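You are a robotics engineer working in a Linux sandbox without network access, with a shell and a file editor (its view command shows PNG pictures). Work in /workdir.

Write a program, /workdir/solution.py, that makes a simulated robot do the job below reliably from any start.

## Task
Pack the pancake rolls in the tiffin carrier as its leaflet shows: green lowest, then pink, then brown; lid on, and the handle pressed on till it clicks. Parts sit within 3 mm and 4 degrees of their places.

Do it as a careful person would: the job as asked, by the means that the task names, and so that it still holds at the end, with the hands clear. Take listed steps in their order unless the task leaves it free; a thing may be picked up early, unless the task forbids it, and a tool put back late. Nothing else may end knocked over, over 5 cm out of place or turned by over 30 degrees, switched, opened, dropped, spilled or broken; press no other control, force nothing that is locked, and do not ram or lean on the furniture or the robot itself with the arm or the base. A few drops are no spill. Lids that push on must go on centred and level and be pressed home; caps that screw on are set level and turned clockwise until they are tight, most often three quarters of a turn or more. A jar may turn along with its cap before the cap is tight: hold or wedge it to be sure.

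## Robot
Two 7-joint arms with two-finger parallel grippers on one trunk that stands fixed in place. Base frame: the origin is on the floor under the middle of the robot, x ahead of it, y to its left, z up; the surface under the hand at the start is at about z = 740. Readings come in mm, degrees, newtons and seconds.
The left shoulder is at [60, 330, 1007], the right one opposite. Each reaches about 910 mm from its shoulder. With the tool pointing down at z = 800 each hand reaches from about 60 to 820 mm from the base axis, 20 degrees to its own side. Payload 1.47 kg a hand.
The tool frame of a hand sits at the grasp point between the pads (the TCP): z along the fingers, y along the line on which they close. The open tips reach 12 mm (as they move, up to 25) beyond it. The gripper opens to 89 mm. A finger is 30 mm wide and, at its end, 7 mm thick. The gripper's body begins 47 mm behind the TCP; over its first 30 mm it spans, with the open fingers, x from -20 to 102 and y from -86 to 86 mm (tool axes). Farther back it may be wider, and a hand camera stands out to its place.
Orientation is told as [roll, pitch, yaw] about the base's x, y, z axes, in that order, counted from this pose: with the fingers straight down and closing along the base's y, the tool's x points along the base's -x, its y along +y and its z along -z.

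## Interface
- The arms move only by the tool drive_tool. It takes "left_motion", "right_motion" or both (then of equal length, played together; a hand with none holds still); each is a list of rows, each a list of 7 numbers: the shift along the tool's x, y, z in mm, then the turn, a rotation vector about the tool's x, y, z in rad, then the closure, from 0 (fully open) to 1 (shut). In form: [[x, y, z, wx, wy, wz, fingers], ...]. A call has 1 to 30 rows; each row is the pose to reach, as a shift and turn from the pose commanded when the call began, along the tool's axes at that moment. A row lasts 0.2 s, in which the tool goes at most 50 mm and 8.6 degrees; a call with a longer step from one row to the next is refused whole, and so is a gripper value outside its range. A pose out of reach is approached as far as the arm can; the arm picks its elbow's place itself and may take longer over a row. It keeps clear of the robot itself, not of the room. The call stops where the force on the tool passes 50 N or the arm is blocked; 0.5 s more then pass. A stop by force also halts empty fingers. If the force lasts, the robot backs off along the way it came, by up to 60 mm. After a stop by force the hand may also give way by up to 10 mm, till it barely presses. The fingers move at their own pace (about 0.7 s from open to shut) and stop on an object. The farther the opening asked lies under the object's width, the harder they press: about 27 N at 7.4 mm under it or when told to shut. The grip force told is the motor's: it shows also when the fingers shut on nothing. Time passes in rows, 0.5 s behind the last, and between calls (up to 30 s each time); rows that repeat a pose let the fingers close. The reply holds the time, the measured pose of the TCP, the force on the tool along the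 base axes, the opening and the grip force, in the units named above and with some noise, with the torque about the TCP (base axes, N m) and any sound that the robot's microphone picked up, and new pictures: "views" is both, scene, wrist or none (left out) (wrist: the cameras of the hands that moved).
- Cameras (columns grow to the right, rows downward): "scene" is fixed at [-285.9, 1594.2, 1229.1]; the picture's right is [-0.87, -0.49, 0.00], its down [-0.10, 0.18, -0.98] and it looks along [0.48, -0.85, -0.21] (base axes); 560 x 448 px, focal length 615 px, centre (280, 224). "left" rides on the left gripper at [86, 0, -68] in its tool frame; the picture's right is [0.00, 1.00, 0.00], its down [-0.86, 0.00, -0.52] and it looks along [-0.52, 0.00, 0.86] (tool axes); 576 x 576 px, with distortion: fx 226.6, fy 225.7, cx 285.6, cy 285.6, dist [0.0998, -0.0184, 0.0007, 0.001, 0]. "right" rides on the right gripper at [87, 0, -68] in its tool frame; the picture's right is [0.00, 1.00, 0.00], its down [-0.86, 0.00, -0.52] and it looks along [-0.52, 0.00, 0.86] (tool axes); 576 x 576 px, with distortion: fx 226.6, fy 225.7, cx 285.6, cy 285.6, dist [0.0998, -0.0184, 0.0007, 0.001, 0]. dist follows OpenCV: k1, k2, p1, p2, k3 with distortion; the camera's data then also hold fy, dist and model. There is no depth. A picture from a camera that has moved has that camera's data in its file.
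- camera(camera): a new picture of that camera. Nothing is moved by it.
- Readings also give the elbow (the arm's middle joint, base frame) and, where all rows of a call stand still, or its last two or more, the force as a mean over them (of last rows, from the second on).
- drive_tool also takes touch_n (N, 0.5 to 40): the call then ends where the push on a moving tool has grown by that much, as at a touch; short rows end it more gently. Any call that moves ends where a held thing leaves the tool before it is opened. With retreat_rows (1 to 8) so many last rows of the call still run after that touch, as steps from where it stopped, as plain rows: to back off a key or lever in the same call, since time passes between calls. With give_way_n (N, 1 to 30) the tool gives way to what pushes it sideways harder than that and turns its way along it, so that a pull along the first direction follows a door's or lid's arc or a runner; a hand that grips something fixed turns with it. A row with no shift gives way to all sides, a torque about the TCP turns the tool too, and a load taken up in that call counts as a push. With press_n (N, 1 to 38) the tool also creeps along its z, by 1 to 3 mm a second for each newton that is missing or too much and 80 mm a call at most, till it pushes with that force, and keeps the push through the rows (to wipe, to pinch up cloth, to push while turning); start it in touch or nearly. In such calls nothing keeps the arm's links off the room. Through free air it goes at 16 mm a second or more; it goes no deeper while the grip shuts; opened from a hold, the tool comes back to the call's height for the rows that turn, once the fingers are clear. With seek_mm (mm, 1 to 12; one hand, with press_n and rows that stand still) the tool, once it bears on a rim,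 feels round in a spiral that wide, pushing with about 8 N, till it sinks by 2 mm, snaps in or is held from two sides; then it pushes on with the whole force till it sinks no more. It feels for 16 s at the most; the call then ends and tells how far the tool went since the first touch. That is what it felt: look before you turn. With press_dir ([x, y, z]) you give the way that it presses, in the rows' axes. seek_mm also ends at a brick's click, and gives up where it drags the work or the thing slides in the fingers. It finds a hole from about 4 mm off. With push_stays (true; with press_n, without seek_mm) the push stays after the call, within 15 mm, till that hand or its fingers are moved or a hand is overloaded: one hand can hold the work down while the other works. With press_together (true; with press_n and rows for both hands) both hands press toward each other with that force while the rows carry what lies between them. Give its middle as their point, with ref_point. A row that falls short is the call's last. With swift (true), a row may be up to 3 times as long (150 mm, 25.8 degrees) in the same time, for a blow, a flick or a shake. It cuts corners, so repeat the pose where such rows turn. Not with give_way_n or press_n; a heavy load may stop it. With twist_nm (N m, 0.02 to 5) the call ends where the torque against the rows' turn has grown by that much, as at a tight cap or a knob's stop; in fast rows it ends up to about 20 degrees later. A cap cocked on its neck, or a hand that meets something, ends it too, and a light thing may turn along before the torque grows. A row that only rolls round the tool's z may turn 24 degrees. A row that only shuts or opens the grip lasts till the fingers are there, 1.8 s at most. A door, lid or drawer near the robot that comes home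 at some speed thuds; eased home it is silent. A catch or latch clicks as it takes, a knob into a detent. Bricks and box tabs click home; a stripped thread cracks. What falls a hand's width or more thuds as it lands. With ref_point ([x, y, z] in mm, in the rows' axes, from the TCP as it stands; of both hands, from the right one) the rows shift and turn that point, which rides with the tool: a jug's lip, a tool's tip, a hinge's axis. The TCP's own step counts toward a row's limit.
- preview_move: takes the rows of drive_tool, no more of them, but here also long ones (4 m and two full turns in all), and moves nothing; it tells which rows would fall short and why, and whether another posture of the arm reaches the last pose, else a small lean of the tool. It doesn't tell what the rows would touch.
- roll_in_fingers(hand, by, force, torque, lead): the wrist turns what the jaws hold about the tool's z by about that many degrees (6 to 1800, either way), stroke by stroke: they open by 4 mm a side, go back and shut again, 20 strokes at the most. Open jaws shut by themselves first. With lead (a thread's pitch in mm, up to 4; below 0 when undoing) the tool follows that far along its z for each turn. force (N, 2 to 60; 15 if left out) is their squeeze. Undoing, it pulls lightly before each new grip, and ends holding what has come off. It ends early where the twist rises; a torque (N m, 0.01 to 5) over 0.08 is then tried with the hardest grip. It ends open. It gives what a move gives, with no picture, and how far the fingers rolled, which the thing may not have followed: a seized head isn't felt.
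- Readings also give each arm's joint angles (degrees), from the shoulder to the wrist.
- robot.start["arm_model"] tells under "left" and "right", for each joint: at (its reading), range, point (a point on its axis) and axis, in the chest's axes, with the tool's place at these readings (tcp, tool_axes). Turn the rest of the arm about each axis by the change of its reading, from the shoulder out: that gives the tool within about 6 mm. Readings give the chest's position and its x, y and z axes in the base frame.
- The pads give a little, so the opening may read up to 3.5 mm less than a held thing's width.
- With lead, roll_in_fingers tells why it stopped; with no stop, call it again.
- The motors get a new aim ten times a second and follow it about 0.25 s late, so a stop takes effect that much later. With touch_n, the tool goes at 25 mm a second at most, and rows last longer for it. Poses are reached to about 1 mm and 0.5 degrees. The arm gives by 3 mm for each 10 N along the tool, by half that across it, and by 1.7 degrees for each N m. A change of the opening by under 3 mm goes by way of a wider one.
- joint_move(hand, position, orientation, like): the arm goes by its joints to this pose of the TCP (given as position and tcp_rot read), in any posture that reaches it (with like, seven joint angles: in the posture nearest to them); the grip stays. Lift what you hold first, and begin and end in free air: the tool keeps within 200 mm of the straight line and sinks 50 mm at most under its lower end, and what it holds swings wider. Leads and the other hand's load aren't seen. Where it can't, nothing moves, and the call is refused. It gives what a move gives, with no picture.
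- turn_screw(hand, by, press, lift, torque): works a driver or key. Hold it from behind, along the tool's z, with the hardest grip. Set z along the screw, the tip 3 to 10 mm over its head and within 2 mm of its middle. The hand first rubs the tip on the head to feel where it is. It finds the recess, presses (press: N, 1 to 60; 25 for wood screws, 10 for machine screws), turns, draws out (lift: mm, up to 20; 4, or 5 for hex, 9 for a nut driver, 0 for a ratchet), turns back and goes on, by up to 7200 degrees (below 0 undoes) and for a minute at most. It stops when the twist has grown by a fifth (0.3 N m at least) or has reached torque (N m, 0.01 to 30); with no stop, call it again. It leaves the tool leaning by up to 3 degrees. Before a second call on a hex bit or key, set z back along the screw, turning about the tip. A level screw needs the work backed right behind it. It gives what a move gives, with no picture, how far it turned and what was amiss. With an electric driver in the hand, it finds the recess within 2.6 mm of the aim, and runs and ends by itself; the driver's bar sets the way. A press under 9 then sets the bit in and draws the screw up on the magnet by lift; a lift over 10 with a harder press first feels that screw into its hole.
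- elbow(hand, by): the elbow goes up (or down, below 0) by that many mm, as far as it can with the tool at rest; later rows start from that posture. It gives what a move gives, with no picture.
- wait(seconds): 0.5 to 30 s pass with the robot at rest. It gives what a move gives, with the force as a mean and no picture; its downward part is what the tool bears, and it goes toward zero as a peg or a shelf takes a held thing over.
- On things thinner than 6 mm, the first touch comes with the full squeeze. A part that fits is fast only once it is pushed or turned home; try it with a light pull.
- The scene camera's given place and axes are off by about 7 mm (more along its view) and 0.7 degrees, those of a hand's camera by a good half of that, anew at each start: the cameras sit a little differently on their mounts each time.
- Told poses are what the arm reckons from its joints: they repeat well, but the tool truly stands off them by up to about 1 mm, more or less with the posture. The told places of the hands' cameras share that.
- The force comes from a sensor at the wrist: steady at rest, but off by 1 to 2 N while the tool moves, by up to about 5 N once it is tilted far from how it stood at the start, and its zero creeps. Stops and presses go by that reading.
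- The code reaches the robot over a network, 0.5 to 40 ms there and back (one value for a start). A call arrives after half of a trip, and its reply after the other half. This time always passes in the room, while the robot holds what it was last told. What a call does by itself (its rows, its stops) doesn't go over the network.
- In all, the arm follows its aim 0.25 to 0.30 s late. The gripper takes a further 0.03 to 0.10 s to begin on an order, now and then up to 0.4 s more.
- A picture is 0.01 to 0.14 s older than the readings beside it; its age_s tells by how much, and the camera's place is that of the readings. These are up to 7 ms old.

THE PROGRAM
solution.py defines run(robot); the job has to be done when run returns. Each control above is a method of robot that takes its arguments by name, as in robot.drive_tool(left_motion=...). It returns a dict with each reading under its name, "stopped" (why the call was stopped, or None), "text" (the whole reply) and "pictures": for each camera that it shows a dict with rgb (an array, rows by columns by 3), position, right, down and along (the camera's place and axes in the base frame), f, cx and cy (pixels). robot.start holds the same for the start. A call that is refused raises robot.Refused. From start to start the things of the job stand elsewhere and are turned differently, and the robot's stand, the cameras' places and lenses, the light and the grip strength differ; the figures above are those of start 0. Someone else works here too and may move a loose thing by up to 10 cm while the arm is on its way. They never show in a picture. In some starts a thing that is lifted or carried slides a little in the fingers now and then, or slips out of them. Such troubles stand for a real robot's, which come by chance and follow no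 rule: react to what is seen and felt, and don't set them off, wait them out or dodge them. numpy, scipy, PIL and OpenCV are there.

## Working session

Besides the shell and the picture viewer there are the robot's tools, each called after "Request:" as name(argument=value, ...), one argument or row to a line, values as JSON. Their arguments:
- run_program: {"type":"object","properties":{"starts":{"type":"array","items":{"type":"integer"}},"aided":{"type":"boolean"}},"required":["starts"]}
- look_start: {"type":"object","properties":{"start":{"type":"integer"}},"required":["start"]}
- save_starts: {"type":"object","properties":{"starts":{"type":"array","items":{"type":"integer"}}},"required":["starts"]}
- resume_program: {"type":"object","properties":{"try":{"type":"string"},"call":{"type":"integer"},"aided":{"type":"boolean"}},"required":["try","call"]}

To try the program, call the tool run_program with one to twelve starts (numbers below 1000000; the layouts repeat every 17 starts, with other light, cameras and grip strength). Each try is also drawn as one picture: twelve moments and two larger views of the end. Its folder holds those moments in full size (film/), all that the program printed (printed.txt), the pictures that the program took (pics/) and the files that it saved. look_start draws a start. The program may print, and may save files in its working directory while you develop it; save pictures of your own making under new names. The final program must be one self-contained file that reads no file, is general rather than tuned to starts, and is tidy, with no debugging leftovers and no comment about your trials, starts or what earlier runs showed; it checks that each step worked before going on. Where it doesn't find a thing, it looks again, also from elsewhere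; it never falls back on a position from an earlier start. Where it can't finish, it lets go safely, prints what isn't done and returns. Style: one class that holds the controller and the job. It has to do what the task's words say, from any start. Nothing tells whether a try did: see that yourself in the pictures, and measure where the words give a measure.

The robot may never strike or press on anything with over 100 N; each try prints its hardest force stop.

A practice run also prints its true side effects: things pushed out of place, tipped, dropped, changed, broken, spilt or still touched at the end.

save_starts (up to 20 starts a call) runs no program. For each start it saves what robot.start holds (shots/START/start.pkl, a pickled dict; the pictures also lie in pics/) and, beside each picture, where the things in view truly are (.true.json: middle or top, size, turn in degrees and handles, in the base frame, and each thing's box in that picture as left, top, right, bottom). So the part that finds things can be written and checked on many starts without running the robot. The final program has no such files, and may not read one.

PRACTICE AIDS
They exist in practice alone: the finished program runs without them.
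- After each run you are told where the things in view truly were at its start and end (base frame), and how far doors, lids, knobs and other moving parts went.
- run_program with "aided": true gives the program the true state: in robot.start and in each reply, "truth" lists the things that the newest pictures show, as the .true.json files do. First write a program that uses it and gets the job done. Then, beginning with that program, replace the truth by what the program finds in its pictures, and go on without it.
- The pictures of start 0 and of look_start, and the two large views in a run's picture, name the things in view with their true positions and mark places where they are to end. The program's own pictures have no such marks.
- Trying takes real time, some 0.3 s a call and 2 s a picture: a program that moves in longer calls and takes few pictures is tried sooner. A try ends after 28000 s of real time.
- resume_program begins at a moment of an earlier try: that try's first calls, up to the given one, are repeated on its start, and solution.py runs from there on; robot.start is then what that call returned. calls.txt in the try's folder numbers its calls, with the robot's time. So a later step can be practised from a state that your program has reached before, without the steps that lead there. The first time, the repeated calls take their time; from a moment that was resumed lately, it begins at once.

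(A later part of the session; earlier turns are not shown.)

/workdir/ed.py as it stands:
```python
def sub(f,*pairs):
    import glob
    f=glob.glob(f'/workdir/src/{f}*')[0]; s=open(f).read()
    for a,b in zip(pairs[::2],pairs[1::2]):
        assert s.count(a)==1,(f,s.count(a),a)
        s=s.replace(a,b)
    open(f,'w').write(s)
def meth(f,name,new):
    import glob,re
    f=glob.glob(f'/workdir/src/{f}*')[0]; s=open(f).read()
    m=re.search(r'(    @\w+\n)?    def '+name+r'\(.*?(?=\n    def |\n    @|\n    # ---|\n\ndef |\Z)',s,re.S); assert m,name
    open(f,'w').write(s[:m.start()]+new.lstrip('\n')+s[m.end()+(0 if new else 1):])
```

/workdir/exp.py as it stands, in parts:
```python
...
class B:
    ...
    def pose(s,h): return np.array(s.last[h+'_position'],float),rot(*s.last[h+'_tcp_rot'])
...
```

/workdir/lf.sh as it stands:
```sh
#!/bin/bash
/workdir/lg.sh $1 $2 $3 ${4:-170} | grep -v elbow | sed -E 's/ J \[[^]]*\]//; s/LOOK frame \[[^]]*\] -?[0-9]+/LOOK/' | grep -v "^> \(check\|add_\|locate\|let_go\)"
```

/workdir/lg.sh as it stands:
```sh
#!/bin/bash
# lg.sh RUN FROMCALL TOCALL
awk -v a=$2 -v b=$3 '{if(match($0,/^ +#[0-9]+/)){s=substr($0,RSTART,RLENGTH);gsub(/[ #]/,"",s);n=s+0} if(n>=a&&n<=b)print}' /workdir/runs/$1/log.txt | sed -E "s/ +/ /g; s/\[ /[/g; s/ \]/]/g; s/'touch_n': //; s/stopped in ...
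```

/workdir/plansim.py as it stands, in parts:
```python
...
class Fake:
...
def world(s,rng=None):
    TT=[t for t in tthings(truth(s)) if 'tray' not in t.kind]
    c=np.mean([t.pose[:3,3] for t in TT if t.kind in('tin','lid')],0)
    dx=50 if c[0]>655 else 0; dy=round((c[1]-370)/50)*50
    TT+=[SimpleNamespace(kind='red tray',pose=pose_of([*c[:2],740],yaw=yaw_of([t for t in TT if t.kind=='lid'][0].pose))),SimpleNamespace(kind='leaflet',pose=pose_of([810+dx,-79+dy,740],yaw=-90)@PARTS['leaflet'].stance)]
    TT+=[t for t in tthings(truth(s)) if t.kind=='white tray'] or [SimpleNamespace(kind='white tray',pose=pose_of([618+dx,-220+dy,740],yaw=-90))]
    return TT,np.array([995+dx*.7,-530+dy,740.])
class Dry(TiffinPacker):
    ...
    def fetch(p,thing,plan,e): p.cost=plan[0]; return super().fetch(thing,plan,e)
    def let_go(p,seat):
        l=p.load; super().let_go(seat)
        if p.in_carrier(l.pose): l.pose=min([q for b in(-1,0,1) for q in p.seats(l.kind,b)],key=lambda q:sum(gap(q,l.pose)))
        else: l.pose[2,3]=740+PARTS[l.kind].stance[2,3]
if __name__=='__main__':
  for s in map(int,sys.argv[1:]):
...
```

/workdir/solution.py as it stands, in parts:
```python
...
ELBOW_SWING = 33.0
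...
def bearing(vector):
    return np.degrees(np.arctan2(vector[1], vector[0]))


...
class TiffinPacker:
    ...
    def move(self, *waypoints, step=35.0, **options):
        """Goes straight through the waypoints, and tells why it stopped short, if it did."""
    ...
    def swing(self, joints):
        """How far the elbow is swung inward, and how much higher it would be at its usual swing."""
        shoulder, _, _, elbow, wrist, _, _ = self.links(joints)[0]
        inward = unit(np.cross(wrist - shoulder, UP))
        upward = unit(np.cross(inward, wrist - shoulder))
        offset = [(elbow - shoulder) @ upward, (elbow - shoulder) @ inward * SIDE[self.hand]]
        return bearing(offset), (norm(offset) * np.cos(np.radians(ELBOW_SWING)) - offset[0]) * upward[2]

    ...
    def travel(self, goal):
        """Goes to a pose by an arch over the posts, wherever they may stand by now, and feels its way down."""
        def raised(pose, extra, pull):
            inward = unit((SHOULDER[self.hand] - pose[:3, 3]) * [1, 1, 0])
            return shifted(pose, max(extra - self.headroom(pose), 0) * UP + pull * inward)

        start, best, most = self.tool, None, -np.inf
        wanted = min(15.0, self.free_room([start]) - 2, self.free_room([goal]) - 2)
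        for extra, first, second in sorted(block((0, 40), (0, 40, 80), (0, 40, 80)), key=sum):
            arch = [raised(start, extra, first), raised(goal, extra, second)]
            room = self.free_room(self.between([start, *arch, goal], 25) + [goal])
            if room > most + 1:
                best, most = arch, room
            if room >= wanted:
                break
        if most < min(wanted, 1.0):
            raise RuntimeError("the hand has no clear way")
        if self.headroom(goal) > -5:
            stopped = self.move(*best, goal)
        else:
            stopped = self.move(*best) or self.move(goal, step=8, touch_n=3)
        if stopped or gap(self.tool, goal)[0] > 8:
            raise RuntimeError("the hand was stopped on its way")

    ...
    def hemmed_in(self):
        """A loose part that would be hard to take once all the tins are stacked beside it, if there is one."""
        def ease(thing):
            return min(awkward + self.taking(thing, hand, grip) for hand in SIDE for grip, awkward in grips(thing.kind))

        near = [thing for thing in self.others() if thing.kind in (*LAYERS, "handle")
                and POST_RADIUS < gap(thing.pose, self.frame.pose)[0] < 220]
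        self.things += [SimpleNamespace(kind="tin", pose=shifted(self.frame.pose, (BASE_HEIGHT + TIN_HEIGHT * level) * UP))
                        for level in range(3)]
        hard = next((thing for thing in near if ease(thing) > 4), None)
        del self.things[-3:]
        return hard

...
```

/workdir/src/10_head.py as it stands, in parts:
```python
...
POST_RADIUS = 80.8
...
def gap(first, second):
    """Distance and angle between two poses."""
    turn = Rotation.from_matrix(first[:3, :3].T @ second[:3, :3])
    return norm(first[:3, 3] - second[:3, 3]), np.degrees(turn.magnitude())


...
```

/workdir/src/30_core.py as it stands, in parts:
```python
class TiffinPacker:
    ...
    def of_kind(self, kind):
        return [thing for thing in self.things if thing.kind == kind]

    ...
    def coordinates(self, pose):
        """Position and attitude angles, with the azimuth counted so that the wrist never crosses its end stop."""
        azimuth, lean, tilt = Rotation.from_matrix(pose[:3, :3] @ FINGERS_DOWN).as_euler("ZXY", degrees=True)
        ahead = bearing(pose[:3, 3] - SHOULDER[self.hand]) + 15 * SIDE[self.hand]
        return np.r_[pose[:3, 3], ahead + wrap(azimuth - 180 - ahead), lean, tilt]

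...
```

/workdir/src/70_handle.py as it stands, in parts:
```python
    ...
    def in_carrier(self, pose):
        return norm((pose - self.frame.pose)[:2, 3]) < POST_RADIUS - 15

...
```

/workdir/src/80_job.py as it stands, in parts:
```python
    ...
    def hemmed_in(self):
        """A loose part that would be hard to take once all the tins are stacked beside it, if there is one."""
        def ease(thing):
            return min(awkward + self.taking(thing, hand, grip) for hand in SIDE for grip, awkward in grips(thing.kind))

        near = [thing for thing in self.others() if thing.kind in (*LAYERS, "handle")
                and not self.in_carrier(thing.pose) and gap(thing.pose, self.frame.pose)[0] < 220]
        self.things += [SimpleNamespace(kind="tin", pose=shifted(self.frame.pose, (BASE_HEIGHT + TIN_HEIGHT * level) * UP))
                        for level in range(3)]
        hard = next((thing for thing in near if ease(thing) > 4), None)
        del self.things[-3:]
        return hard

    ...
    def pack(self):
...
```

```bash
cd /workdir && export OMP_NUM_THREADS=1 OPENBLAS_NUM_THREADS=1 && python - <<'E'
from ed import *
sub('80','''                and POST_RADIUS < gap(thing.pose, self.frame.pose)[0] < 220]''','''                and not self.in_carrier(thing.pose) and gap(thing.pose, self.frame.pose)[0] < 220]''')
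E
cat > t7.py <<'E'
from plansim import *
s=4
p=Dry(Fake()); p.things,p.corner=world(s); p.frame=p.of_kind('frame')[0]; p.stack=[p.frame]; p.pics=0; p.cost=-1; p.log=[]
o=p.robot.drive_tool
def d(**k):
    n=len(p.robot.Q); a=p.coordinates(p.tool); r=o(**k); Q=np.array(p.robot.Q[n:])
    if Q[:,7].min()<10: print(p.robot.n,p.hand,a.round(),p.coordinates(p.robot.T[p.hand]).round(),Q[:,7].round()[[0,-1]],Q[-1,:7].round(),p.log[-1:])
    return r
p.robot.drive_tool=d
p.pack()
for t in p.things: print(t.kind,t.pose[:3,3])
E
python t7.py | head -70
```

```text
117 right [ 545. -303.  964.   -0.  -14.   19.] [ 545. -303.  832.   -0.  -14.   19.] [20. 10.] [ 52.  13. -50. 137.  58.  25. -44.] ['pi/r [0, -14, 19] 1.3']
130 right [ 494. -414.  962.    4.   -6.   19.] [ 494. -414.  829.    4.   -6.   19.] [17. -2.] [ 113.   -2. -125.  147.   30.   17.  -43.] ['pi/r [4, -6, 19] 0.7']
131 right [ 494. -414.  829.    4.   -6.   19.] [ 513. -406.  773.    4.   -6.   19.] [ -3. -11.] [ 129.  -18. -142.  145.    9.    5.  -28.] ['pi/r [4, -6, 19] 0.7']
132 right [ 513. -406.  773.    4.   -6.   19.] [ 513. -406.  773.    4.   -6.   19.] [-11. -11.] [ 129.  -18. -142.  145.    9.    5.  -28.] ['pi/r [4, -6, 19] 0.7']
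133 right [ 513. -406.  773.    4.   -6.   19.] [ 513. -406.  823.    4.   -6.   19.] [-10.  -6.] [ 118.   -8. -130.  144.   19.   15.  -33.] ['pi/r [4, -6, 19] 0.7']
134 right [ 513. -406.  823.    4.   -6.   19.] [ 513. -406.  880.    4.   -6.   19.] [-32. -34.] [ 72. -33. -86. 140. -42.  32.  13.] ['pi/r [4, -6, 19] 0.7']
135 right [ 513. -406.  880.    4.   -6.   19.] [ 513. -406.  908.    4.   -6.   19.] [-36. -36.] [ 67. -35. -79. 139. -40.  37.  12.] ['pi/r [4, -6, 19] 0.7']
136 right [ 513. -406.  908.    4.   -6.   19.] [ 513. -406.  937.    4.   -6.   19.] [-35. -35.] [ 63. -34. -72. 137. -34.  41.   9.] ['pi/r [4, -6, 19] 0.7']
137 right [ 513. -406.  937.    4.   -6.   19.] [596.  10. 973.   0.  -6.  19.] [-35.  26.] [ 81.  29. -56.  98.  26.  47.  18.] ['pi/r [4, -6, 19] 0.7']
Not done: handle (too many attempts went wrong).
frame [655. 120. 740.]
tin [655. 120. 790.]
green [655. 120. 806.]
green [655. 162. 806.]
green [655.  78. 806.]
tin [655. 120. 835.]
pink [655. 120. 851.]
pink [655. 162. 851.]
pink [655.  78. 851.]
tin [655. 120. 880.]
brown [655. 162. 896.]
brown [655. 120. 896.]
brown [655.  78. 896.]
lid [655. 120. 956.]
handle [380.  60. 740.]
red tray [680. 421. 740.]
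leaflet [845. -29. 740.]
white tray [ 668. -170.  740.]
```

```bash
cd /workdir && export OMP_NUM_THREADS=1 OPENBLAS_NUM_THREADS=1 && python - <<'E'
from ed import *
sub('30','self.move(goal, step=8, touch_n=3)','self.move(goal, step=25, touch_n=3)',
'''        """How far the elbow is swung inward, and how much higher it would be at its usual swing."""''','''        """How far the elbow is swung inward, and how far it has to rise to get nearer to its usual swing."""''',
'''        return bearing(offset), (norm(offset) * np.cos(np.radians(ELBOW_SWING)) - offset[0]) * upward[2]''',
'''        wanted = np.radians(ELBOW_SWING) if offset[1] > 0 else 0.0
        return bearing(offset), (norm(offset) * np.cos(wanted) - offset[0]) * upward[2]''')
s=open('plansim.py').read()
i=s.index('    def let_go'); j=s.index("if __name__")
open('plansim.py','w').write(s[:i]+s[j:])
E
(python plansim.py 4 0 > /tmp/a.txt & python plansim.py 5 9 > /tmp/b.txt; wait; cat /tmp/a.txt /tmp/b.txt); cat src/*.py dev.py > solution.py
```

```text
start 4 [655. 120.] -90
The carrier is packed.
   br/l [-100,-14,12] -1.0 | ti/l [45,0,12] 0.0 | gr/r [63,-14,25] 1.4 | gr/l [-40,14,25] 1.5 | gr/l [-89,0,10] 0.1 | ti/l [45,0,12] 0.0 | pi/r [-42,14,25] 1.6 | pi/r [0,-14,25] 1.4 | pi/r [4,-6,19] 0.6 | ti/l [45,0,12] 0.0 | br/l [-94,-17,0] 2.0 | br/l [-13,14,10] 1.3 | br/l [0,0,10] 0.1 | li/l [10,0,15] 0.0 | ha/r [90,10,25] 0.7
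   pics 81 calls 235 t 55
    [  10   14 -162   42    2   27 -115   15 -404    0] [ 149   63  -34  143   97   89  105   51 -185    1] elbows 48
start 0 [485.  60.] -86
The carrier is packed.
   ti/l [45,0,12] 0.0 | gr/r [74,14,25] 1.4 | gr/l [-32,-14,25] 1.5 | gr/l [-90,0,10] 0.1 | ti/l [45,0,12] 0.0 | pi/l [-21,14,25] 1.8 | pi/r [-77,-14,25] 1.6 | pi/r [19,0,10] 0.1 | ti/l [45,0,12] 0.0 | br/l [-96,14,19] 1.3 | br/r [-20,-14,10] 1.3 | br/r [39,0,10] 0.1 | li/l [90,0,15] 0.0 | ha/r [90,0,15] 0.1
   pics 78 calls 239 t 44
    [  21   13 -166   42   -9   10 -112   15 -424    0] [ 172   67  -32  143   75  103   94   51 -193    3] elbows 67
start 5 [638. 110.] -87
The carrier is packed.
   ti/l [45,0,12] 0.0 | gr/r [-5,-17,25] 2.0 | gr/r [-38,14,25] 1.4 | gr/l [-3,0,10] 0.1 | ti/l [45,0,12] 0.0 | pi/r [-94,14,25] 1.4 | pi/r [2,-14,25] 1.4 | pi/l [-94,0,10] 0.1 | ti/l [45,0,12] 0.0 | br/r [-3,-17,25] 2.0 | br/r [3,10,19] 1.6 | br/l [-99,0,10] 0.2 | li/l [10,0,15] 0.0 | ha/r [35,10,25] 0.4
   pics 78 calls 218 t 51
    [  11   15 -163   45  -14   26  -99   15 -411    0] [ 157   73  -35  148   97   98  109   50 -180    1] elbows 49
start 9 [680.  54.] -19
The carrier is packed.
   ti/l [45,0,12] 0.0 | gr/r [-26,14,25] 1.4 | gr/r [83,-14,25] 1.6 | gr/l [-91,0,10] 0.2 | ti/l [45,0,12] 0.0 | pi/r [-136,14,25] 1.5 | pi/r [-2,-14,25] 1.8 | pi/l [-120,0,10] 0.3 | ti/l [45,0,12] 0.0 | br/l [-17,-14,10] 1.3 | br/r [24,-10,25] 1.5 | br/r [-69,0,19] 0.5 | li/l [90,0,15] 0.0 | ha/r [-93,-10,15] 0.6
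   pics 78 calls 229 t 43
    [  12   15 -156   43  -15   16 -127   15 -438    0] [ 151   64  -30  148  105  115  110   51 -221    0] elbows 57
```

Request:
run_program(
  starts=[0,2,4,5,9,12],
  aided=true,
)

```text
start 0: the program ran to its end; ended at 690 s after 326 calls; force stops 0; side effects: none; picture: runs/014_start0/film.png
truly, at the start (base frame, mm): carrier frame middle [485.0, 60.0, 830.0], turned -86.0 degrees; enamel tin middle [543.0, 280.0, 766.0], turned -135.0 degrees; green pancake roll middle [745.0, 44.0, 752.0], turned 74.0 degrees; green pancake roll middle [579.0, -120.0, 756.0], turned 148.0 degrees; green pancake roll middle [325.0, -117.0, 752.0], turned 90.0 degrees; enamel tin middle [543.0, 460.0, 766.0], turned -135.0 degrees; pink pancake roll middle [518.0, -206.0, 756.0], turned -161.0 degrees; pink pancake roll middle [424.0, -350.0, 752.0], turned -21.0 degrees; pink pancake roll middle [651.0, -218.0, 756.0], turned -77.0 degrees; enamel tin middle [717.0, 280.0, 766.0], turned -135.0 degrees; brown pancake roll middle [687.0, -423.0, 752.0], turned 39.0 degrees; brown pancake roll middle [619.0, 88.0, 752.0], turned -96.0 degrees; brown pancake roll middle [587.0, -305.0, 756.0], turned -20.0 degrees; enamel lid middle [717.0, 460.0, 762.0], turned -90.0 degrees; carrier handle middle [728.0, -220.0, 778.0], turned -90.0 degrees; white parts tray middle [618.0, -220.0, 746.0], turned -90.0 degrees
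truly, at the end (base frame, mm): carrier frame middle [485.0, 60.0, 830.0], turned -86.0 degrees; enamel tin middle [486.0, 59.0, 767.0], turned 94.0 degrees; enamel tin middle [486.0, 60.0, 812.0], turned 94.0 degrees; pink pancake roll middle [518.0, -206.0, 756.0], turned -161.0 degrees; pink pancake roll middle [424.0, -350.0, 752.0], turned -21.0 degrees; pink pancake roll middle [483.0, 101.0, 806.0], turned 4.0 degrees; enamel tin middle [717.0, 280.0, 766.0], turned -135.0 degrees; brown pancake roll middle [687.0, -423.0, 752.0], turned 39.0 degrees; brown pancake roll middle [619.0, 88.0, 752.0], turned -96.0 degrees; brown pancake roll middle [587.0, -305.0, 756.0], turned -20.0 degrees; enamel lid middle [717.0, 460.0, 762.0], turned -90.0 degrees; carrier handle middle [728.0, -220.0, 778.0], turned -90.0 degrees; red parts tray middle [630.0, 370.0, 746.0], turned -90.0 degrees; white parts tray middle [618.0, -220.0, 746.0], turned -90.0 degrees
Once more: the hand was stopped on its way.
Once more: the hand was stopped on its way.
Once more: the hand was stopped on its way.
Once more: the hand was stopped on its way.
Once more: the hand was stopped on its way.
Once more: the hand was stopped on its way.
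Once more: the hand was stopped on its way.
Once more: the hand was stopped on its way.
Once more: the hand was stopped on its way.
Once more: the hand was stopped on its way.
Once more: the hand was stopped on its way.
Once more: the hand was stopped on its way.
Once more: the hand was stopped on its way.
Once more: the hand was stopped on its way.
Once more: the hand was stopped on its way.
Once more: the hand was stopped on its way.
Once more: the hand was stopped on its way.
Once more: the hand was stopped on its way.
Once more: the hand was stopped on its way.
Once more: the hand was stopped on its way.
Once more: the hand was stopped on its way.
Once more: the hand was stopped on its way.
Not done: pink, tin, brown, lid, handle (too many attempts went wrong).

start 2: the program ran to its end; ended at 615 s after 268 calls; force stops 0; side effects: none; picture: runs/014_start2/film.png
truly, at the start (base frame, mm): carrier frame middle [587.0, 65.0, 830.0], turned 87.0 degrees; enamel tin middle [543.0, 280.0, 766.0], turned -135.0 degrees; green pancake roll middle [729.0, 53.0, 752.0], turned -135.0 degrees; green pancake roll middle [444.0, -393.0, 752.0], turned 90.0 degrees; green pancake roll middle [624.0, -235.0, 756.0], turned -86.0 degrees; enamel tin middle [543.0, 460.0, 766.0], turned -135.0 degrees; pink pancake roll middle [542.0, -181.0, 756.0], turned 126.0 degrees; pink pancake roll middle [396.0, -7.0, 752.0], turned 15.0 degrees; pink pancake roll middle [600.0, -458.0, 752.0], turned -84.0 degrees; enamel tin middle [717.0, 280.0, 766.0], turned -135.0 degrees; brown pancake roll middle [375.0, -230.0, 752.0], turned -177.0 degrees; brown pancake roll middle [444.0, 76.0, 752.0], turned 18.0 degrees; brown pancake roll middle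 [557.0, -273.0, 756.0], turned 52.0 degrees; enamel lid middle [717.0, 460.0, 762.0], turned -90.0 degrees; carrier handle middle [728.0, -220.0, 778.0], turned -90.0 degrees; white parts tray middle [618.0, -220.0, 746.0], turned -90.0 degrees
truly, at the end (base frame, mm): carrier frame middle [587.0, 65.0, 830.0], turned 87.0 degrees; enamel tin middle [588.0, 66.0, 767.0], turned 87.0 degrees; green pancake roll middle [729.0, 53.0, 752.0], turned -135.0 degrees; green pancake roll middle [444.0, -393.0, 752.0], turned 90.0 degrees; green pancake roll middle [624.0, -235.0, 756.0], turned -86.0 degrees; enamel tin middle [543.0, 460.0, 766.0], turned -135.0 degrees; pink pancake roll middle [542.0, -181.0, 756.0], turned 126.0 degrees; pink pancake roll middle [396.0, -7.0, 752.0], turned 15.0 degrees; pink pancake roll middle [600.0, -458.0, 752.0], turned -84.0 degrees; enamel tin middle [717.0, 280.0, 766.0], turned -135.0 degrees; brown pancake roll middle [375.0, -230.0, 752.0], turned -177.0 degrees; brown pancake roll middle [444.0, 76.0, 752.0], turned 18.0 degrees; brown pancake roll middle [557.0, -273.0, 756.0], turned 52.0 degrees; enamel lid middle [717.0, 460.0, 762.0], turned -90.0 degrees; carrier handle middle [728.0, -220.0, 778.0], turned -90.0 degrees; red parts tray middle [630.0, 370.0, 746.0], turned -90.0 degrees
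Once more: the hand was stopped on its way.
Once more: the hand was stopped on its way.
Once more: the hand was stopped on its way.
Once more: the hand was stopped on its way.
Once more: the hand was stopped on its way.
Once more: the hand was stopped on its way.
Once more: the hand was stopped on its way.
Once more: the hand was stopped on its way.
Once more: the hand was stopped on its way.
Once more: the hand was stopped on its way.
Once more: the hand was stopped on its way.
Once more: the hand was stopped on its way.
Once more: the hand was stopped on its way.
Once more: the hand was stopped on its way.
Once more: the hand was stopped on its way.
Once more: the hand was stopped on its way.
Once more: the hand was stopped on its way.
Once more: the hand was stopped on its way.
Once more: the hand was stopped on its way.
Once more: the hand was stopped on its way.
Once more: the hand was stopped on its way.
Once more: the hand was stopped on its way.
Once more: the hand was stopped on its way.
Once more: the hand was stopped on its way.
Not done: green, tin, pink, tin, brown, lid, handle (too many attempts went wrong).

start 4: the program ran to its end; ended at 894 s after 484 calls; force stops 0; side effects: none; picture: runs/014_start4/film.png
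truly, at the start (base frame, mm): carrier frame middle [655.0, 120.0, 830.0], turned -90.0 degrees; enamel tin middle [593.0, 331.0, 766.0], turned -135.0 degrees; green pancake roll middle [493.0, 91.0, 752.0], turned -89.0 degrees; green pancake roll middle [582.0, -213.0, 756.0], turned 63.0 degrees; green pancake roll middle [598.0, -91.0, 756.0], turned -40.0 degrees; enamel tin middle [593.0, 511.0, 766.0], turned -135.0 degrees; pink pancake roll middle [517.0, -404.0, 752.0], turned -176.0 degrees; pink pancake roll middle [568.0, -284.0, 756.0], turned 0.0 degrees; pink pancake roll middle [674.0, -234.0, 756.0], turned -42.0 degrees; enamel tin middle [767.0, 331.0, 766.0], turned -135.0 degrees; brown pancake roll middle [497.0, -102.0, 752.0], turned -94.0 degrees; brown pancake roll middle [769.0, 113.0, 752.0], turned 80.0 degrees; brown pancake roll middle [474.0, -246.0, 752.0], turned -13.0 degrees; enamel lid middle [767.0, 511.0, 762.0], turned -90.0 degrees; carrier handle middle [778.0, -170.0, 778.0], turned -90.0 degrees; white parts tray middle [668.0, -170.0, 746.0], turned -90.0 degrees
truly, at the end (base frame, mm): carrier frame middle [656.0, 120.0, 830.0], turned -89.0 degrees; enamel tin middle [657.0, 120.0, 767.0], turned -89.0 degrees; enamel tin middle [656.0, 121.0, 812.0], turned 90.0 degrees; enamel tin middle [656.0, 118.0, 857.0], turned -90.0 degrees; enamel lid middle [657.0, 117.0, 891.0], turned -90.0 degrees; carrier handle middle [656.0, 120.0, 936.0], turned -89.0 degrees
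Once more: the handle did not click.
Once more: the handle did not click.
The carrier is packed.

start 5: the program ran to its end; ended at 706 s after 359 calls; force stops 0; side effects: none; picture: runs/014_start5/film.png
truly, at the start (base frame, mm): carrier frame middle [638.0, 110.0, 830.0], turned -87.0 degrees; enamel tin middle [593.0, 330.0, 766.0], turned -135.0 degrees; green pancake roll middle [568.0, -56.0, 756.0], turned -3.0 degrees; green pancake roll middle [478.0, -198.0, 752.0], turned -38.0 degrees; green pancake roll middle [635.0, -356.0, 752.0], turned -5.0 degrees; enamel tin middle [593.0, 510.0, 766.0], turned -135.0 degrees; pink pancake roll middle [434.0, -5.0, 752.0], turned 86.0 degrees; pink pancake roll middle [568.0, -249.0, 756.0], turned -94.0 degrees; pink pancake roll middle [675.0, -198.0, 756.0], turned 2.0 degrees; enamel tin middle [767.0, 330.0, 766.0], turned -135.0 degrees; brown pancake roll middle [587.0, -126.0, 756.0], turned -99.0 degrees; brown pancake roll middle [784.0, 41.0, 752.0], turned -3.0 degrees; brown pancake roll middle [675.0, -255.0, 756.0], turned 3.0 degrees; enamel lid middle [767.0, 510.0, 762.0], turned -90.0 degrees; carrier handle middle [721.0, -97.0, 778.0], turned -145.0 degrees; red parts tray middle [680.0, 420.0, 746.0], turned -90.0 degrees
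truly, at the end (base frame, mm): carrier frame middle [638.0, 110.0, 830.0], turned -87.0 degrees; enamel tin middle [638.0, 110.0, 767.0], turned -87.0 degrees; enamel tin middle [638.0, 111.0, 812.0], turned 93.0 degrees; enamel tin middle [637.0, 109.0, 857.0], turned -87.0 degrees; brown pancake roll middle [587.0, -126.0, 756.0], turned -99.0 degrees; brown pancake roll middle [784.0, 41.0, 752.0], turned -3.0 degrees; brown pancake roll middle [640.0, 69.0, 851.0], turned 3.0 degrees; enamel lid middle [767.0, 510.0, 762.0], turned -90.0 degrees; carrier handle middle [721.0, -97.0, 778.0], turned -145.0 degrees
Once more: the hand was stopped on its way.
Once more: the tin did not go down the posts.
Not done: brown, lid, handle (no hand can take the brown).

start 9: the program ran to its end; ended at 775 s after 395 calls; force stops 0; side effects: none; picture: runs/014_start9/film.png
truly, at the start (base frame, mm): carrier frame middle [680.0, 54.0, 830.0], turned -19.0 degrees; enamel tin middle [543.0, 280.0, 766.0], turned -135.0 degrees; green pancake roll middle [505.0, -298.0, 756.0], turned -97.0 degrees; green pancake roll middle [382.0, -154.0, 752.0], turned 89.0 degrees; green pancake roll middle [645.0, -207.0, 756.0], turned 154.0 degrees; enamel tin middle [543.0, 460.0, 766.0], turned -135.0 degrees; pink pancake roll middle [518.0, -163.0, 756.0], turned -2.0 degrees; pink pancake roll middle [351.0, -252.0, 752.0], turned -120.0 degrees; pink pancake roll middle [579.0, -467.0, 752.0], turned 44.0 degrees; enamel tin middle [717.0, 280.0, 766.0], turned -135.0 degrees; brown pancake roll middle [423.0, -68.0, 752.0], turned -17.0 degrees; brown pancake roll middle [578.0, -320.0, 756.0], turned 111.0 degrees; brown pancake roll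 middle [697.0, -311.0, 756.0], turned -156.0 degrees; enamel lid middle [717.0, 460.0, 762.0], turned -90.0 degrees; carrier handle middle [730.0, -171.0, 778.0], turned -93.0 degrees; white parts tray middle [618.0, -220.0, 746.0], turned -90.0 degrees
truly, at the end (base frame, mm): carrier frame middle [680.0, 54.0, 830.0], turned -19.0 degrees; enamel tin middle [679.0, 55.0, 767.0], turned 159.0 degrees; enamel tin middle [680.0, 54.0, 812.0], turned 161.0 degrees; enamel tin middle [680.0, 54.0, 857.0], turned 161.0 degrees; brown pancake roll middle [423.0, -68.0, 752.0], turned -17.0 degrees; brown pancake roll middle [578.0, -320.0, 756.0], turned 111.0 degrees; enamel lid middle [717.0, 460.0, 762.0], turned -90.0 degrees; carrier handle middle [730.0, -171.0, 778.0], turned -93.0 degrees; red parts tray middle [630.0, 370.0, 746.0], turned -90.0 degrees; white parts tray middle [618.0, -220.0, 746.0], turned -90.0 degrees
Once more: the fingers met something beside the pink.
Once more: the fingers met something beside the pink.
Once more: the hand was stopped on its way.
Once more: the hand was stopped on its way.
Not done: brown, lid, handle (no hand can take the brown).

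start 12: the program ran to its end; ended at 553 s after 217 calls; force stops 1, the hardest at 53 N; side effects: none; picture: runs/014_start12/film.png
truly, at the start (base frame, mm): carrier frame middle [608.0, 70.0, 830.0], turned -90.0 degrees; enamel tin middle [543.0, 280.0, 766.0], turned -135.0 degrees; green pancake roll middle [546.0, -123.0, 756.0], turned 14.0 degrees; green pancake roll middle [407.0, -110.0, 752.0], turned -19.0 degrees; green pancake roll middle [347.0, -352.0, 752.0], turned -111.0 degrees; enamel tin middle [543.0, 460.0, 766.0], turned -135.0 degrees; pink pancake roll middle [537.0, -224.0, 756.0], turned 109.0 degrees; pink pancake roll middle [476.0, -445.0, 752.0], turned 67.0 degrees; pink pancake roll middle [461.0, 81.0, 752.0], turned -118.0 degrees; enamel tin middle [717.0, 280.0, 766.0], turned -135.0 degrees; brown pancake roll middle [411.0, -197.0, 752.0], turned -78.0 degrees; brown pancake roll middle [621.0, -182.0, 756.0], turned 90.0 degrees; brown pancake roll middle [611.0, -333.0, 756.0], turned 44.0 degrees; enamel lid middle [717.0, 460.0, 762.0], turned -90.0 degrees; carrier handle middle [730.0, -212.0, 778.0], turned -90.0 degrees; white parts tray middle [620.0, -212.0, 746.0], turned -90.0 degrees
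truly, at the end (base frame, mm): carrier frame middle [608.0, 70.0, 830.0], turned -90.0 degrees; enamel tin middle [609.0, 70.0, 767.0], turned 89.0 degrees; green pancake roll middle [545.0, -123.0, 756.0], turned 15.0 degrees; green pancake roll middle [609.0, 28.0, 761.0], turned 0.0 degrees; green pancake roll middle [610.0, 112.0, 761.0], turned -1.0 degrees; enamel tin middle [543.0, 460.0, 766.0], turned -135.0 degrees; pink pancake roll middle [537.0, -224.0, 756.0], turned 109.0 degrees; pink pancake roll middle [476.0, -445.0, 752.0], turned 67.0 degrees; pink pancake roll middle [461.0, 81.0, 752.0], turned -118.0 degrees; enamel tin middle [717.0, 280.0, 766.0], turned -135.0 degrees; brown pancake roll middle [411.0, -197.0, 752.0], turned -78.0 degrees; brown pancake roll middle [621.0, -182.0, 756.0], turned 90.0 degrees; brown pancake roll middle [611.0, -333.0, 756.0], turned 44.0 degrees; enamel lid middle [717.0, 460.0, 762.0], turned -90.0 degrees; carrier handle middle [730.0, -212.0, 778.0], turned -90.0 degrees; red parts tray middle [630.0, 370.0, 746.0], turned -90.0 degrees
Once more: the hand was stopped on its way.
Once more: the hand was stopped on its way.
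Once more: the hand was stopped on its way.
Once more: the hand was stopped on its way.
Once more: the hand was stopped on its way.
Once more: the hand was stopped on its way.
Once more: the hand was stopped on its way.
Once more: the hand was stopped on its way.
Once more: the hand was stopped on its way.
Once more: the hand was stopped on its way.
Once more: the hand was stopped on its way.
Once more: the hand was stopped on its way.
Once more: the hand was stopped on its way.
Once more: the hand was stopped on its way.
Once more: the hand was stopped on its way.
Once more: the hand was stopped on its way.
Once more: the hand was stopped on its way.
Once more: the hand was stopped on its way.
Once more: the hand was stopped on its way.
Once more: the fingers missed the green.
Not done: green, tin, pink, tin, brown, lid, handle (too many attempts went wrong).
```

```bash
cd /workdir; for s in 0 2 4 5 9 12; do tail -1 runs/014_start$s/log.txt | sed 's/the hand was stopped on its way/STOP/g' | cut -c1-700; done
```

```text
END frame [485.0, 60.0] -86 ti(1.1,0.9,767|0,0) pi(-41.0,0.9,806|0,0) ti(0.1,1.0,812|0,0) ['#236 STOP', '#242 STOP', '#246 STOP', '#247 STOP', '#251 STOP', '#255 STOP', '#261 STOP', '#265 STOP', '#269 STOP', '#273 STOP', '#277 STOP', '#281 STOP', '#285 STOP', '#289 STOP', '#293 STOP', '#297 STOP', '#301 STOP', '#305 STOP', '#309 STOP', '#315 STOP', '#319 STOP', '#323 STOP', '#323 too many attempts went wrong'] calls 326 pics 66 t 690.4 cpu 154 elbow -263.0
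END frame [587.0, 65.0] 87 ti(1.1,-0.9,767|0,0) ['#105 STOP', '#112 STOP', '#119 STOP', '#126 STOP', '#133 STOP', '#140 STOP', '#147 STOP', '#154 STOP', '#161 STOP', '#168 STOP', '#175 STOP', '#182 STOP', '#189 STOP', '#196 STOP', '#203 STOP', '#210 STOP', '#217 STOP', '#224 STOP', '#231 STOP', '#238 STOP', '#245 STOP', '#252 STOP', '#259 STOP', '#266 STOP', '#266 too many attempts went wrong'] calls 268 pics 42 t 615.0 cpu 228 elbow -274.9
END frame [656.0, 120.0] -89 ti(0.0,1.0,767|0,0) ti(-1.0,0.0,812|-1,0) ti(2.0,-0.0,857|-1,0) li(3.0,0.9,891|0,0) ha(0.0,0.0,936|0,0) ['#443 the handle did not click', '#464 the handle did not click'] calls 484 pics 99 t 894.2 cpu 135 elbow -277.9
END frame [638.0, 110.0] -87 ti(0.0,0.0,767|0,0) ti(-1.0,0.1,812|0,0) br(41.0,-0.1,851|0,0) ti(0.9,-1.1,857|0,0) ['#138 STOP', '#222 the tin did not go down the posts', '#355 no hand can take the brown'] calls 359 pics 81 t 706.1 cpu 135 elbow -277.0
END frame [680.0, 54.0] -19 ti(-1.3,0.6,767|-2,0) ti(0.0,0.0,812|0,0) br(-39.2,0.2,851|0,0) ti(0.0,0.0,857|0,0) ['#233 the fingers met something beside the pink', '#242 the fingers met something beside the pink', '#255 STOP', '#280 STOP', '#389 no hand can take the brown'] calls 395 pics 84 t 774.7 cpu 142 elbow -322.9
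END frame [608.0, 70.0] -90 gr(42.0,1.0,761|0,0) gr(-42.0,2.0,761|-1,0) ti(0.0,1.0,767|-1,0) ['#95 STOP', '#96 STOP', '#100 STOP', '#101 STOP', '#105 STOP', '#106 STOP', '#110 STOP', '#114 STOP', '#115 STOP', '#119 STOP', '#123 STOP', '#127 STOP', '#131 STOP', '#132 STOP', '#136 STOP', '#140 STOP', '#144 STOP', '#148 STOP', '#152 STOP', '#213 the fingers missed the green', '#213 too many attempts went wrong'] calls 217 pics 46 t 552.7 cpu 175 elbow -286.1
```

```bash
cd /workdir && ./lg.sh 014_start0 228 247 230 | grep -v "fit\|misfit"; echo; ./lg.sh 014_start2 98 112 230| grep -v "fit\|misfit"; echo; ./lg.sh 014_start12 90 101 230| grep -v "fit\|misfit"
```

```text
 #228 t438 r 6 [428.2 55.7 967.8] [-0.3 20.1 -175.8] F [0.3 -0.6 -0.2] w 28.9 0.1 J [131 35 -90 117 30 49 23] 
 #229 LOOK frame [485.0, 60.0] -86 gr(42.2,1.1,761|1,0) gr(-41.0,1.9,761|-1,0) gr(1.1,1.9,761|0,0) ti(1.1,0.9,767|0,0) pi(-41.0,0.9,806|0,0) ti(0.1,1.0,812|0,0)
> pick_up pink left [423.2 -343.5 773.1 -21.2 14 25]
 #230 t445 r 14 [339.5 -359.5 1048.1] [0 -0.1 179.7] F [-0.2 -0.1 -0.1] w 28.9 0.0 J [137 44 -154 136 17 85 -25] 
 #231 t446 elbow l 0 {'by': 23.52450244120402} [340.2 360.2 1047.3] [-0.2 -0.1 179.9] F [0.7 -0.1 0.3] w 16.0 0.0 J [134 45 -153 136 18 85 -27] 
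 #232 t448 l 5 [356.6 189.2 1027] [3.3 6.2 175.1] F [0.6 0.5 0.8] w 35.9 0.1 J [145 52 -138 137 36 81 -13] 
 #233 t449 elbow l 0 {'by': 35.31896696687587} [356.2 189.7 1026.7] [3.5 6.2 175.1] F [0.1 -0.3 0.7] w 35.9 0.1 J [161 43 -147 139 25 74 -4] 
 #234 t453 l 16 [408.9 -317.7 964.5] [18.1 24.6 165.5] F [2 12.2 -0.5] w 35.9 0.1 J [104 54 -66 78 58 49 15] 
 #235 t454 elbow l 0 {'by': 27.90216243868311} [409.1 -318.6 964.6] [18.2 24.7 165.5] F [2.3 11.8 -0.4] w 35.9 0.1 J [98 45 -51 80 43 41 21] 
 #236 t455 l 7 {3} [408.8 -318.8 962.4] [18.5 24.4 165.7] F [0.5 0 -0.1] w 35.9 0.1 J [98 45 -51 80 43 41 21] ['TOUCH1']
!! pick_up RuntimeError('the hand was stopped on its way')
> add_rolls pink 
> locate_carrier 
 #237 t457 l 8 [422.5 -84 968.4] [7.4 22.5 160.6] F [1.1 -0.1 0.9] w 35.9 0.1 J [133 16 -86 123 21 33 13] 
 #238 t458 elbow l 0 {'by': -25.43739882221678} [422.4 -84.6 968.2] [7.3 22.5 160.5] F [0 0 0.3] w 35.9 0.2 J [133 28 -89 121 39 39 2] 
 #239 t460 l 6 [432.4 82.2 967.4] [0.3 20 157.9] F [0.4 -0.3 0.7] w 35.9 0.1 J [150 33 -120 138 38 44 -15] 
 #240 LOOK frame [485.0, 60.0] -86 gr(42.2,1.1,761|1,0) gr(-41.0,1.9,761|-1,0) gr(1.1,1.9,761|0,0) ti(1.1,0.9,767|0,0) pi(-41.0,0.9,806|0,0) ti(0.1,1.0,812|0,0)
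> pick_up pink left [423.2 -343.5 773.1 -21.2 14 25]
 #241 t467 l 13 [408.8 -320 961.5] [17 24 165.5] F [2.9 7.4 -1.7] w 35.9 0.0 J [101 50 -59 77 49 46 20] 
 #242 t468 l 7 {3} [408.4 -321.5 959.2] [17.5 24 165.6] F [0.2 -0.2 0.5] w 35.9 0.1 J [101 50 -58 77 49 46 19] ['TOUCH1']
!! pick_up RuntimeError('the hand was stopped on its way')
> add_rolls pink 
> locate_carrier 
 #243 t471 l 14 [431.3 82.7 969.6] [-0.1 20 158.3] F [0.4 -0.1 0.4] w 35.9 0.0 J [152 32 -122 138 35 44 -13] 
 #244 LOOK frame [485.0, 60.0] -86 gr(42.2,1.1,761|1,0) gr(-41.0,1.9,761|-1,0) gr(1.1,1.9,761|0,0) ti(1.1,0.9,767|0,0) pi(-41.0,0.9,806|0,0) ti(0.1,1.0,812|0,0)
> pick_up pink left [423.2 -343.5 773.1 -21.2 14 25]
 #245 t477 l 13 [407.2 -320.1 963.2] [16.6 24.5 165.2] F [1.4 6.1 -0.8] w 35.9 0.1 J [101 49 -57 77 47 46 20] 
 #246 t478 l 7 {3} [407.4 -321.3 961.4] [16.7 24.3 165.5] F [1.5 2.5 0.3] w 35.9 0.0 J [100 49 -57 77 47 46 21] ['TOUCH1']
!! pick_up RuntimeError('the hand was stopped on its way')
> add_rolls pink 
> locate_carrier 
 #247 t482 l 14 [427.3 80.9 976.9] [-1.1 19.9 158.2] F [0.4 -0.1 0.3] w 35.9 0.0 J [155 32 -123 138 32 44 -10] 
!! locate_carrier RuntimeError('the hand was stopped on its way')
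> add_rolls pink 
> locate_carrier 

 #98 t166 l 2 [656.3 67.9 789.3] [-0.6 11.6 87.9] F [0 0.1 -0.2] w 16.0 0.1 J [53 56 -49 81 57 64 -101] 
 #99 t168 l 5 [655.7 75.8 828.5] [-0.6 11.5 87.9] F [0 0 -0.3] w 16.0 0.1 J [53 52 -50 81 54 66 -99] 
> add_part tin 
> locate_carrier 
 #100 t170 l 8 [591.3 137.9 967.8] [-0.7 11.6 88] F [-0.1 0.4 -0.1] w 16.0 0.1 J [68 30 -66 96 41 73 -99] 
 #101 LOOK frame [587.0, 65.0] 87 ti(1.1,-0.9,767|0,0)
> complete green 
> add_rolls green 
> locate_carrier 
 #102 t172 l 2 [591.2 137.4 967.9] [-0.6 11.5 87.9] F [-0.1 0.2 -0.1] w 16.0 0.1 J [68 30 -66 96 41 73 -99] 
 #103 LOOK frame [587.0, 65.0] 87 ti(1.1,-0.9,767|0,0)
> pick_up green left [437.5 -389.2 773.8 -89.8 -17 25]
 #104 t185 l 17 [431.6 -335.5 965] [-17.4 23.3 83.1] F [-0.4 0.2 -0.6] w 36.0 0.0 J [92 52 -54 67 51 50 -55] ['left hand out of reach, approached as far as the arm can: row 16 (row 16: the arm would meet the other arm; sh']
 #105 t185 l 7 {3} [431.3 -335.7 965.2] [-17.4 23.4 83] F [-0.4 0.5 -0.3] w 36.0 0.0 J [92 52 -54 67 51 50 -55] ['left hand out of reach, approached as far as the arm can: row 1 (row 1: the arm would meet the other arm; shor']
!! pick_up RuntimeError('the hand was stopped on its way')
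> add_rolls green 
> locate_carrier 
 #106 t189 l 16 [615.7 117.9 975] [-17.4 23.4 83] F [-0.3 0.4 -0.3] w 36.0 0.1 J [73 22 -65 108 54 52 -111] 
 #107 LOOK frame [587.0, 65.0] 87 ti(1.1,-0.9,767|0,0)
> pick_up green left [437.5 -389.2 773.8 -89.8 -17 25]
 #108 t197 elbow l 0 {'by': -18.045284952611347} [615.5 117.8 974.8] [-17.4 23.3 83] F [-0.2 0.2 -0.5] w 36.0 0.1 J [78 28 -74 107 61 58 -114] 
 #109 t200 l 14 [434.3 -332.3 965.2] [-18.6 23.8 82.3] F [-0.5 0.4 -0.4] w 36.0 0.0 J [96 57 -64 69 61 53 -60] 
 #110 t201 elbow l 0 {'by': 25.66313520224699} [434.7 -332.3 966.3] [-18.7 23.7 82.4] F [-0.3 0.4 -0.4] w 36.0 0.1 J [91 49 -49 70 46 46 -55] 
 #111 t202 l 2 [433.5 -335.7 965.2] [-18.7 23.7 82.4] F [-0.3 0.5 -0.2] w 36.0 0.0 J [91 50 -49 69 46 47 -54] ['left hand out of reach, approached as far as the arm can: row 1 (row 1: the arm would meet the other arm; shor']
 #112 t203 l 7 {3} [433.4 -335.7 965.3] [-18.6 23.7 82.4] F [-0.2 0.5 -0.2] w 36.0 0.1 J [91 50 -49 69 46 47 -54] ['left hand out of reach, approached as far as the arm can: row 1 (row 1: the arm would meet the other arm; shor']
!! pick_up RuntimeError('the hand was stopped on its way')
> add_rolls green 
> locate_carrier 

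 #90 t164 elbow l 0 {'by': -19.16874977543027} [541.1 84.9 830.4] [0.9 12 88.6] F [-0.3 0 0.2] w 16.0 0.1 J [75 37 -60 111 54 58 -103] 
 #91 t167 l 8 [608.8 141.4 967.4] [0.9 12 88.6] F [-0.5 0.4 0.5] w 16.0 0.0 J [62 34 -64 89 44 78 -100] 
 #92 LOOK frame [608.0, 70.0] -90 ti(0.0,1.0,767|-1,0)
> complete green 
> add_rolls green 
> locate_carrier 
 #93 t168 l 2 [609.4 142.1 967.4] [0.9 12 88.6] F [-0.5 0.4 0.4] w 16.0 0.0 J [62 35 -65 89 45 78 -100] 
 #94 LOOK frame [608.0, 70.0] -90 ti(0.0,1.0,767|-1,0)
> pick_up green left [345 -347.3 773.2 -111.3 -14 25]
 #95 t181 l 17 [379.1 -281.8 956.6] [-15.1 32.7 65.7] F [1.2 1.9 -1.5] w 35.9 0.0 J [97 34 -48 94 65 44 -91] ['stops so far: 1, the hardest at 53 N', 'stopped in row 17 (right hand): the force on the tool passed its limit at 53 N 
!! pick_up RuntimeError('the hand was stopped on its way')
> add_rolls green 
> locate_carrier 
 #96 t185 l 16 [623 129.9 993.6] [-0.8 17 74.1] F [-0.6 0.1 0.2] w 35.9 0.1 J [53 37 -59 79 47 86 -113] ['stops so far: 1, the hardest at 53 N']
!! locate_carrier RuntimeError('the hand was stopped on its way')
> add_rolls green 
> locate_carrier 
 #97 t186 l 2 [626.2 131.4 967.1] [-0.7 17 74.1] F [-0.5 0.3 0.2] w 35.9 0.0 J [53 38 -58 82 48 83 -114] ['stops so far: 1, the hardest at 53 N']
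 #98 LOOK frame [608.0, 70.0] -90 ti(0.0,1.0,767|-1,0)
> pick_up green left [345 -347.3 773.2 -111.3 -14 25]
 #99 t200 l 17 [369.5 -297.4 961.3] [-15.9 30.7 64.2] F [18.4 36.7 -7.8] w 35.9 0.2 J [99 36 -50 91 63 45 -88] ['stops so far: 1, the hardest at 53 N']
 #100 t201 l 7 {3} [370.2 -297.8 959.5] [-16 32.8 64.1] F [0.2 4.5 -1.2] w 35.9 0.1 J [98 35 -48 92 65 44 -90] ['stops so far: 1, the hardest at 53 N', 'TOUCH1']
!! pick_up RuntimeError('the hand was stopped on its way')
> add_rolls green 
> locate_carrier 
 #101 t205 l 17 [624.5 126.8 980.8] [-0.3 18.4 72.9] F [-0.7 0.2 0] w 35.9 0.1 J [51 38 -57 79 48 87 -114] ['stops so far: 1, the hardest at 53 N']
!! locate_carrier RuntimeError('the hand was stopped on its way')
> add_rolls green 
> locate_carrier 
```

```bash
cd /workdir && ./lf.sh 014_start5 135 139 230 | grep -v "fit\|misfit"; echo; ./lf.sh 014_start9 252 256 230| grep -v "fit\|misfit"; echo; ./lf.sh 014_start9 278 281 230| grep -v "fit\|misfit"; echo;  ./lf.sh 014_start9 228 251 200 | grep -v misfit | sed 's/LOOK.*/LOOK/'
```

```text
 #135 t249 r 2 [631.8 -363.4 773.9] [-18.9 23.8 166.6] F [0.2 -0.3 0.1] w 24.4 1.5 
 #136 t251 r 6 [632.2 -363.6 823.3] [-18.9 23.8 166.6] F [0.3 -0.3 0] w 23.7 0.1 
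> lay_roll 1 
 #137 LOOK gr(42.1,0.8,761|0,0) ti(0.0,0.0,767|0,0)
> search green 
 #138 t252 r 9 [632.9 -363 824.6] [-19 24 166.6] F [0.8 -0.5 1.4] w 23.7 0.0 ['stopped in row 1 (right hand): the held thing left the tool; the commanded pose is now the measured one']
!! search RuntimeError('the hand was stopped on its way')
 #139 t256 r 16 [600.8 40.6 969.1] [-18.8 23.8 166.5] F [0.2 -0.3 0] w 23.7 0.0 

 #252 t507 r 6 [586.3 -468.3 823.7] [14.9 24.4 51] F [1.5 3.3 -1.1] w 24.2 0.0 
> lay_roll 1 
 #253 LOOK gr(-42.1,2.4,761|-2,0) gr(-1.9,-0.7,761|-2,0) gr(39.5,-1.2,761|-1,0) ti(-1.3,0.6,767|-2,0) pi(-40.5,0.9,806|0,0) ti(0.0,0.0,812|0,0)
> search pink 
 #255 t509 r 8 [586.2 -469.1 824.4] [14.8 24.6 50.7] F [0.3 2.3 0.1] w 24.2 0.1 ['stopped in row 1 (right hand): the held thing left the tool; the commanded pose is now the measured one']
!! search RuntimeError('the hand was stopped on its way')
 #256 t514 r 23 [625.4 71.2 969.2] [-0.4 19.9 161.7] F [0 0.7 -0.1] w 24.2 0.1 

 #278 t552 r 6 [577.1 -459.5 823.5] [18.7 24 -133.3] F [0.4 1 -0.5] w 24.2 0.0 
> lay_roll 1 
 #279 LOOK gr(-42.1,2.4,761|-2,0) gr(-1.9,-0.7,761|-2,0) gr(39.5,-1.2,761|-1,0) ti(-1.3,0.6,767|-2,0) pi(-40.5,0.9,806|0,0) ti(0.0,0.0,812|0,0)
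> search pink 
 #280 t553 r 12 [578 -460.5 825.3] [18.9 24.1 -133.3] F [0.3 0.2 0.9] w 24.2 0.0 ['stopped in row 1 (right hand): the held thing left the tool; the commanded pose is now the measured one']
!! search RuntimeError('the hand was stopped on its way')
 #281 t557 r 14 [618.6 -119 965.2] [5 21.2 -139.3] F [0.3 0.1 -0.3] w 24.2 0.1 

 #228 t441 r 8 [613.3 -459.4 965.3] [15.4 24.3 50.2] F [0.5 0.3 0.6] w 35.5 0.1 
 #230 t449 r 7 {3} [613.5 -459.8 825.6] [15.4 24.3 50.2] F [0.8 0.3 0.6] w 35.5 0.1 
 #231 LOOK
 fit pink [231] sup 0.95 [579.6 -468.2 752.2] -136.0 moved 1.7 0.1 err [0.6 -1.2 0.2] yaw -0.0 tilt 0.0/0
 #232 t452 r 14 {3} [593 -467.5 787.2] [15.2 24 50.1] F [0.7 0.2 0.4] w 35.5 0.1 ['TOUCH12']
 #233 t453 r 3 [613.7 -460.4 825.8] [15.6 24.4 50.3] F [0.5 0.3 0.8] w 35.5 0.0 
!! pick_up RuntimeError('the fingers met something beside the pink')
 #234 t458 r 23 [624.4 72.6 966.8] [0.1 20.3 162] F [0.6 0.7 0.1] w 35.5 0.1 
 #235 LOOK
 fit tin [235] sup 0.86 [681.1 53.5 790.3] -19.1 moved 0.8 0.1 err [1.1 -0.6 0.8] yaw -0.1 tilt 0.1/0
 fit frame [235] sup 0.94 [680.7 53.6 740] -19.3 moved 0.3 0.1 err [0.7 -0.5 -0] yaw -0.3 tilt 0.0/0
 fit pink [235] sup 0.99 [642.9 67.5 807.2] -108.8 moved 0.8 0.0 err [0.9 -0.5 1.2] yaw 0.2 tilt 0.0/0
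> pick_up pink right [585.7 -469.6 773.2 -136 14 25]
 #237 t468 r 19 [612.7 -461 964.3] [15.7 24.4 50.4] F [0.8 0.1 0.7] w 35.5 0.1 
 #239 t475 r 7 {3} [614.2 -461.2 826.3] [15.6 24.3 50.4] F [0.7 0.3 0.8] w 35.5 0.1 
 #240 LOOK
 fit pink [240] sup 0.96 [579.8 -468.4 752.3] -135.6 moved 0.5 0.5 err [0.8 -1.4 0.3] yaw 0.4 tilt 0.0/0
 #241 t478 r 14 {3} [590.1 -467.3 780.3] [15.2 24 50.7] F [0.9 0.7 0.5] w 35.5 0.0 ['TOUCH13']
 #242 t479 r 3 [613.8 -462.4 826.5] [15.3 24.4 50.3] F [0.7 0.1 0.8] w 35.5 0.0 
!! pick_up RuntimeError('the fingers met something beside the pink')
 #243 t484 r 23 [625.2 71.4 969.4] [-0.1 20 161.7] F [0.2 0.7 0.1] w 35.5 0.0 
 #244 LOOK
 fit tin [244] sup 0.87 [681.1 53.6 790.3] -19.0 moved 0.1 0.1 err [1.1 -0.4 0.8] yaw -0.0 tilt 0.1/0
 fit frame [244] sup 0.93 [680.7 53.7 740] -19.3 moved 0.4 0.0 err [0.7 -0.4 -0] yaw -0.3 tilt 0.0/0
 fit pink [244] sup 0.99 [642.8 67.6 807.3] -108.9 moved 0.2 0.0 err [0.8 -0.4 1.3] yaw 0.1 tilt 0.0/0
> pick_up pink right [586 -469.7 773.2 -135.6 14 25]
 #246 t493 r 19 [615.7 -462.2 964.5] [15.6 24.4 51.2] F [0.5 0.6 0.9] w 35.5 0.0 
 #248 t500 r 7 {3} [613.6 -461.4 826.1] [15.4 24 50.7] F [0.8 0.5 0.4] w 35.5 0.0 
 #249 LOOK
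 fit pink [249] sup 0.96 [579.9 -468.3 752.3] -135.5 moved 0.4 0.1 err [0.9 -1.3 0.3] yaw 0.5 tilt 0.0/0
 #250 t504 r 14 {3} [585.8 -468.8 773.7] [15.1 24.9 50.9] F [0.5 0 0.6] w 35.5 0.2 ['TOUCH14']
 #251 t505 r 2 [585.9 -468.7 773.7] [15.1 24.8 50.9] F [0.8 0.3 0.4] w 25.0 1.0 
```

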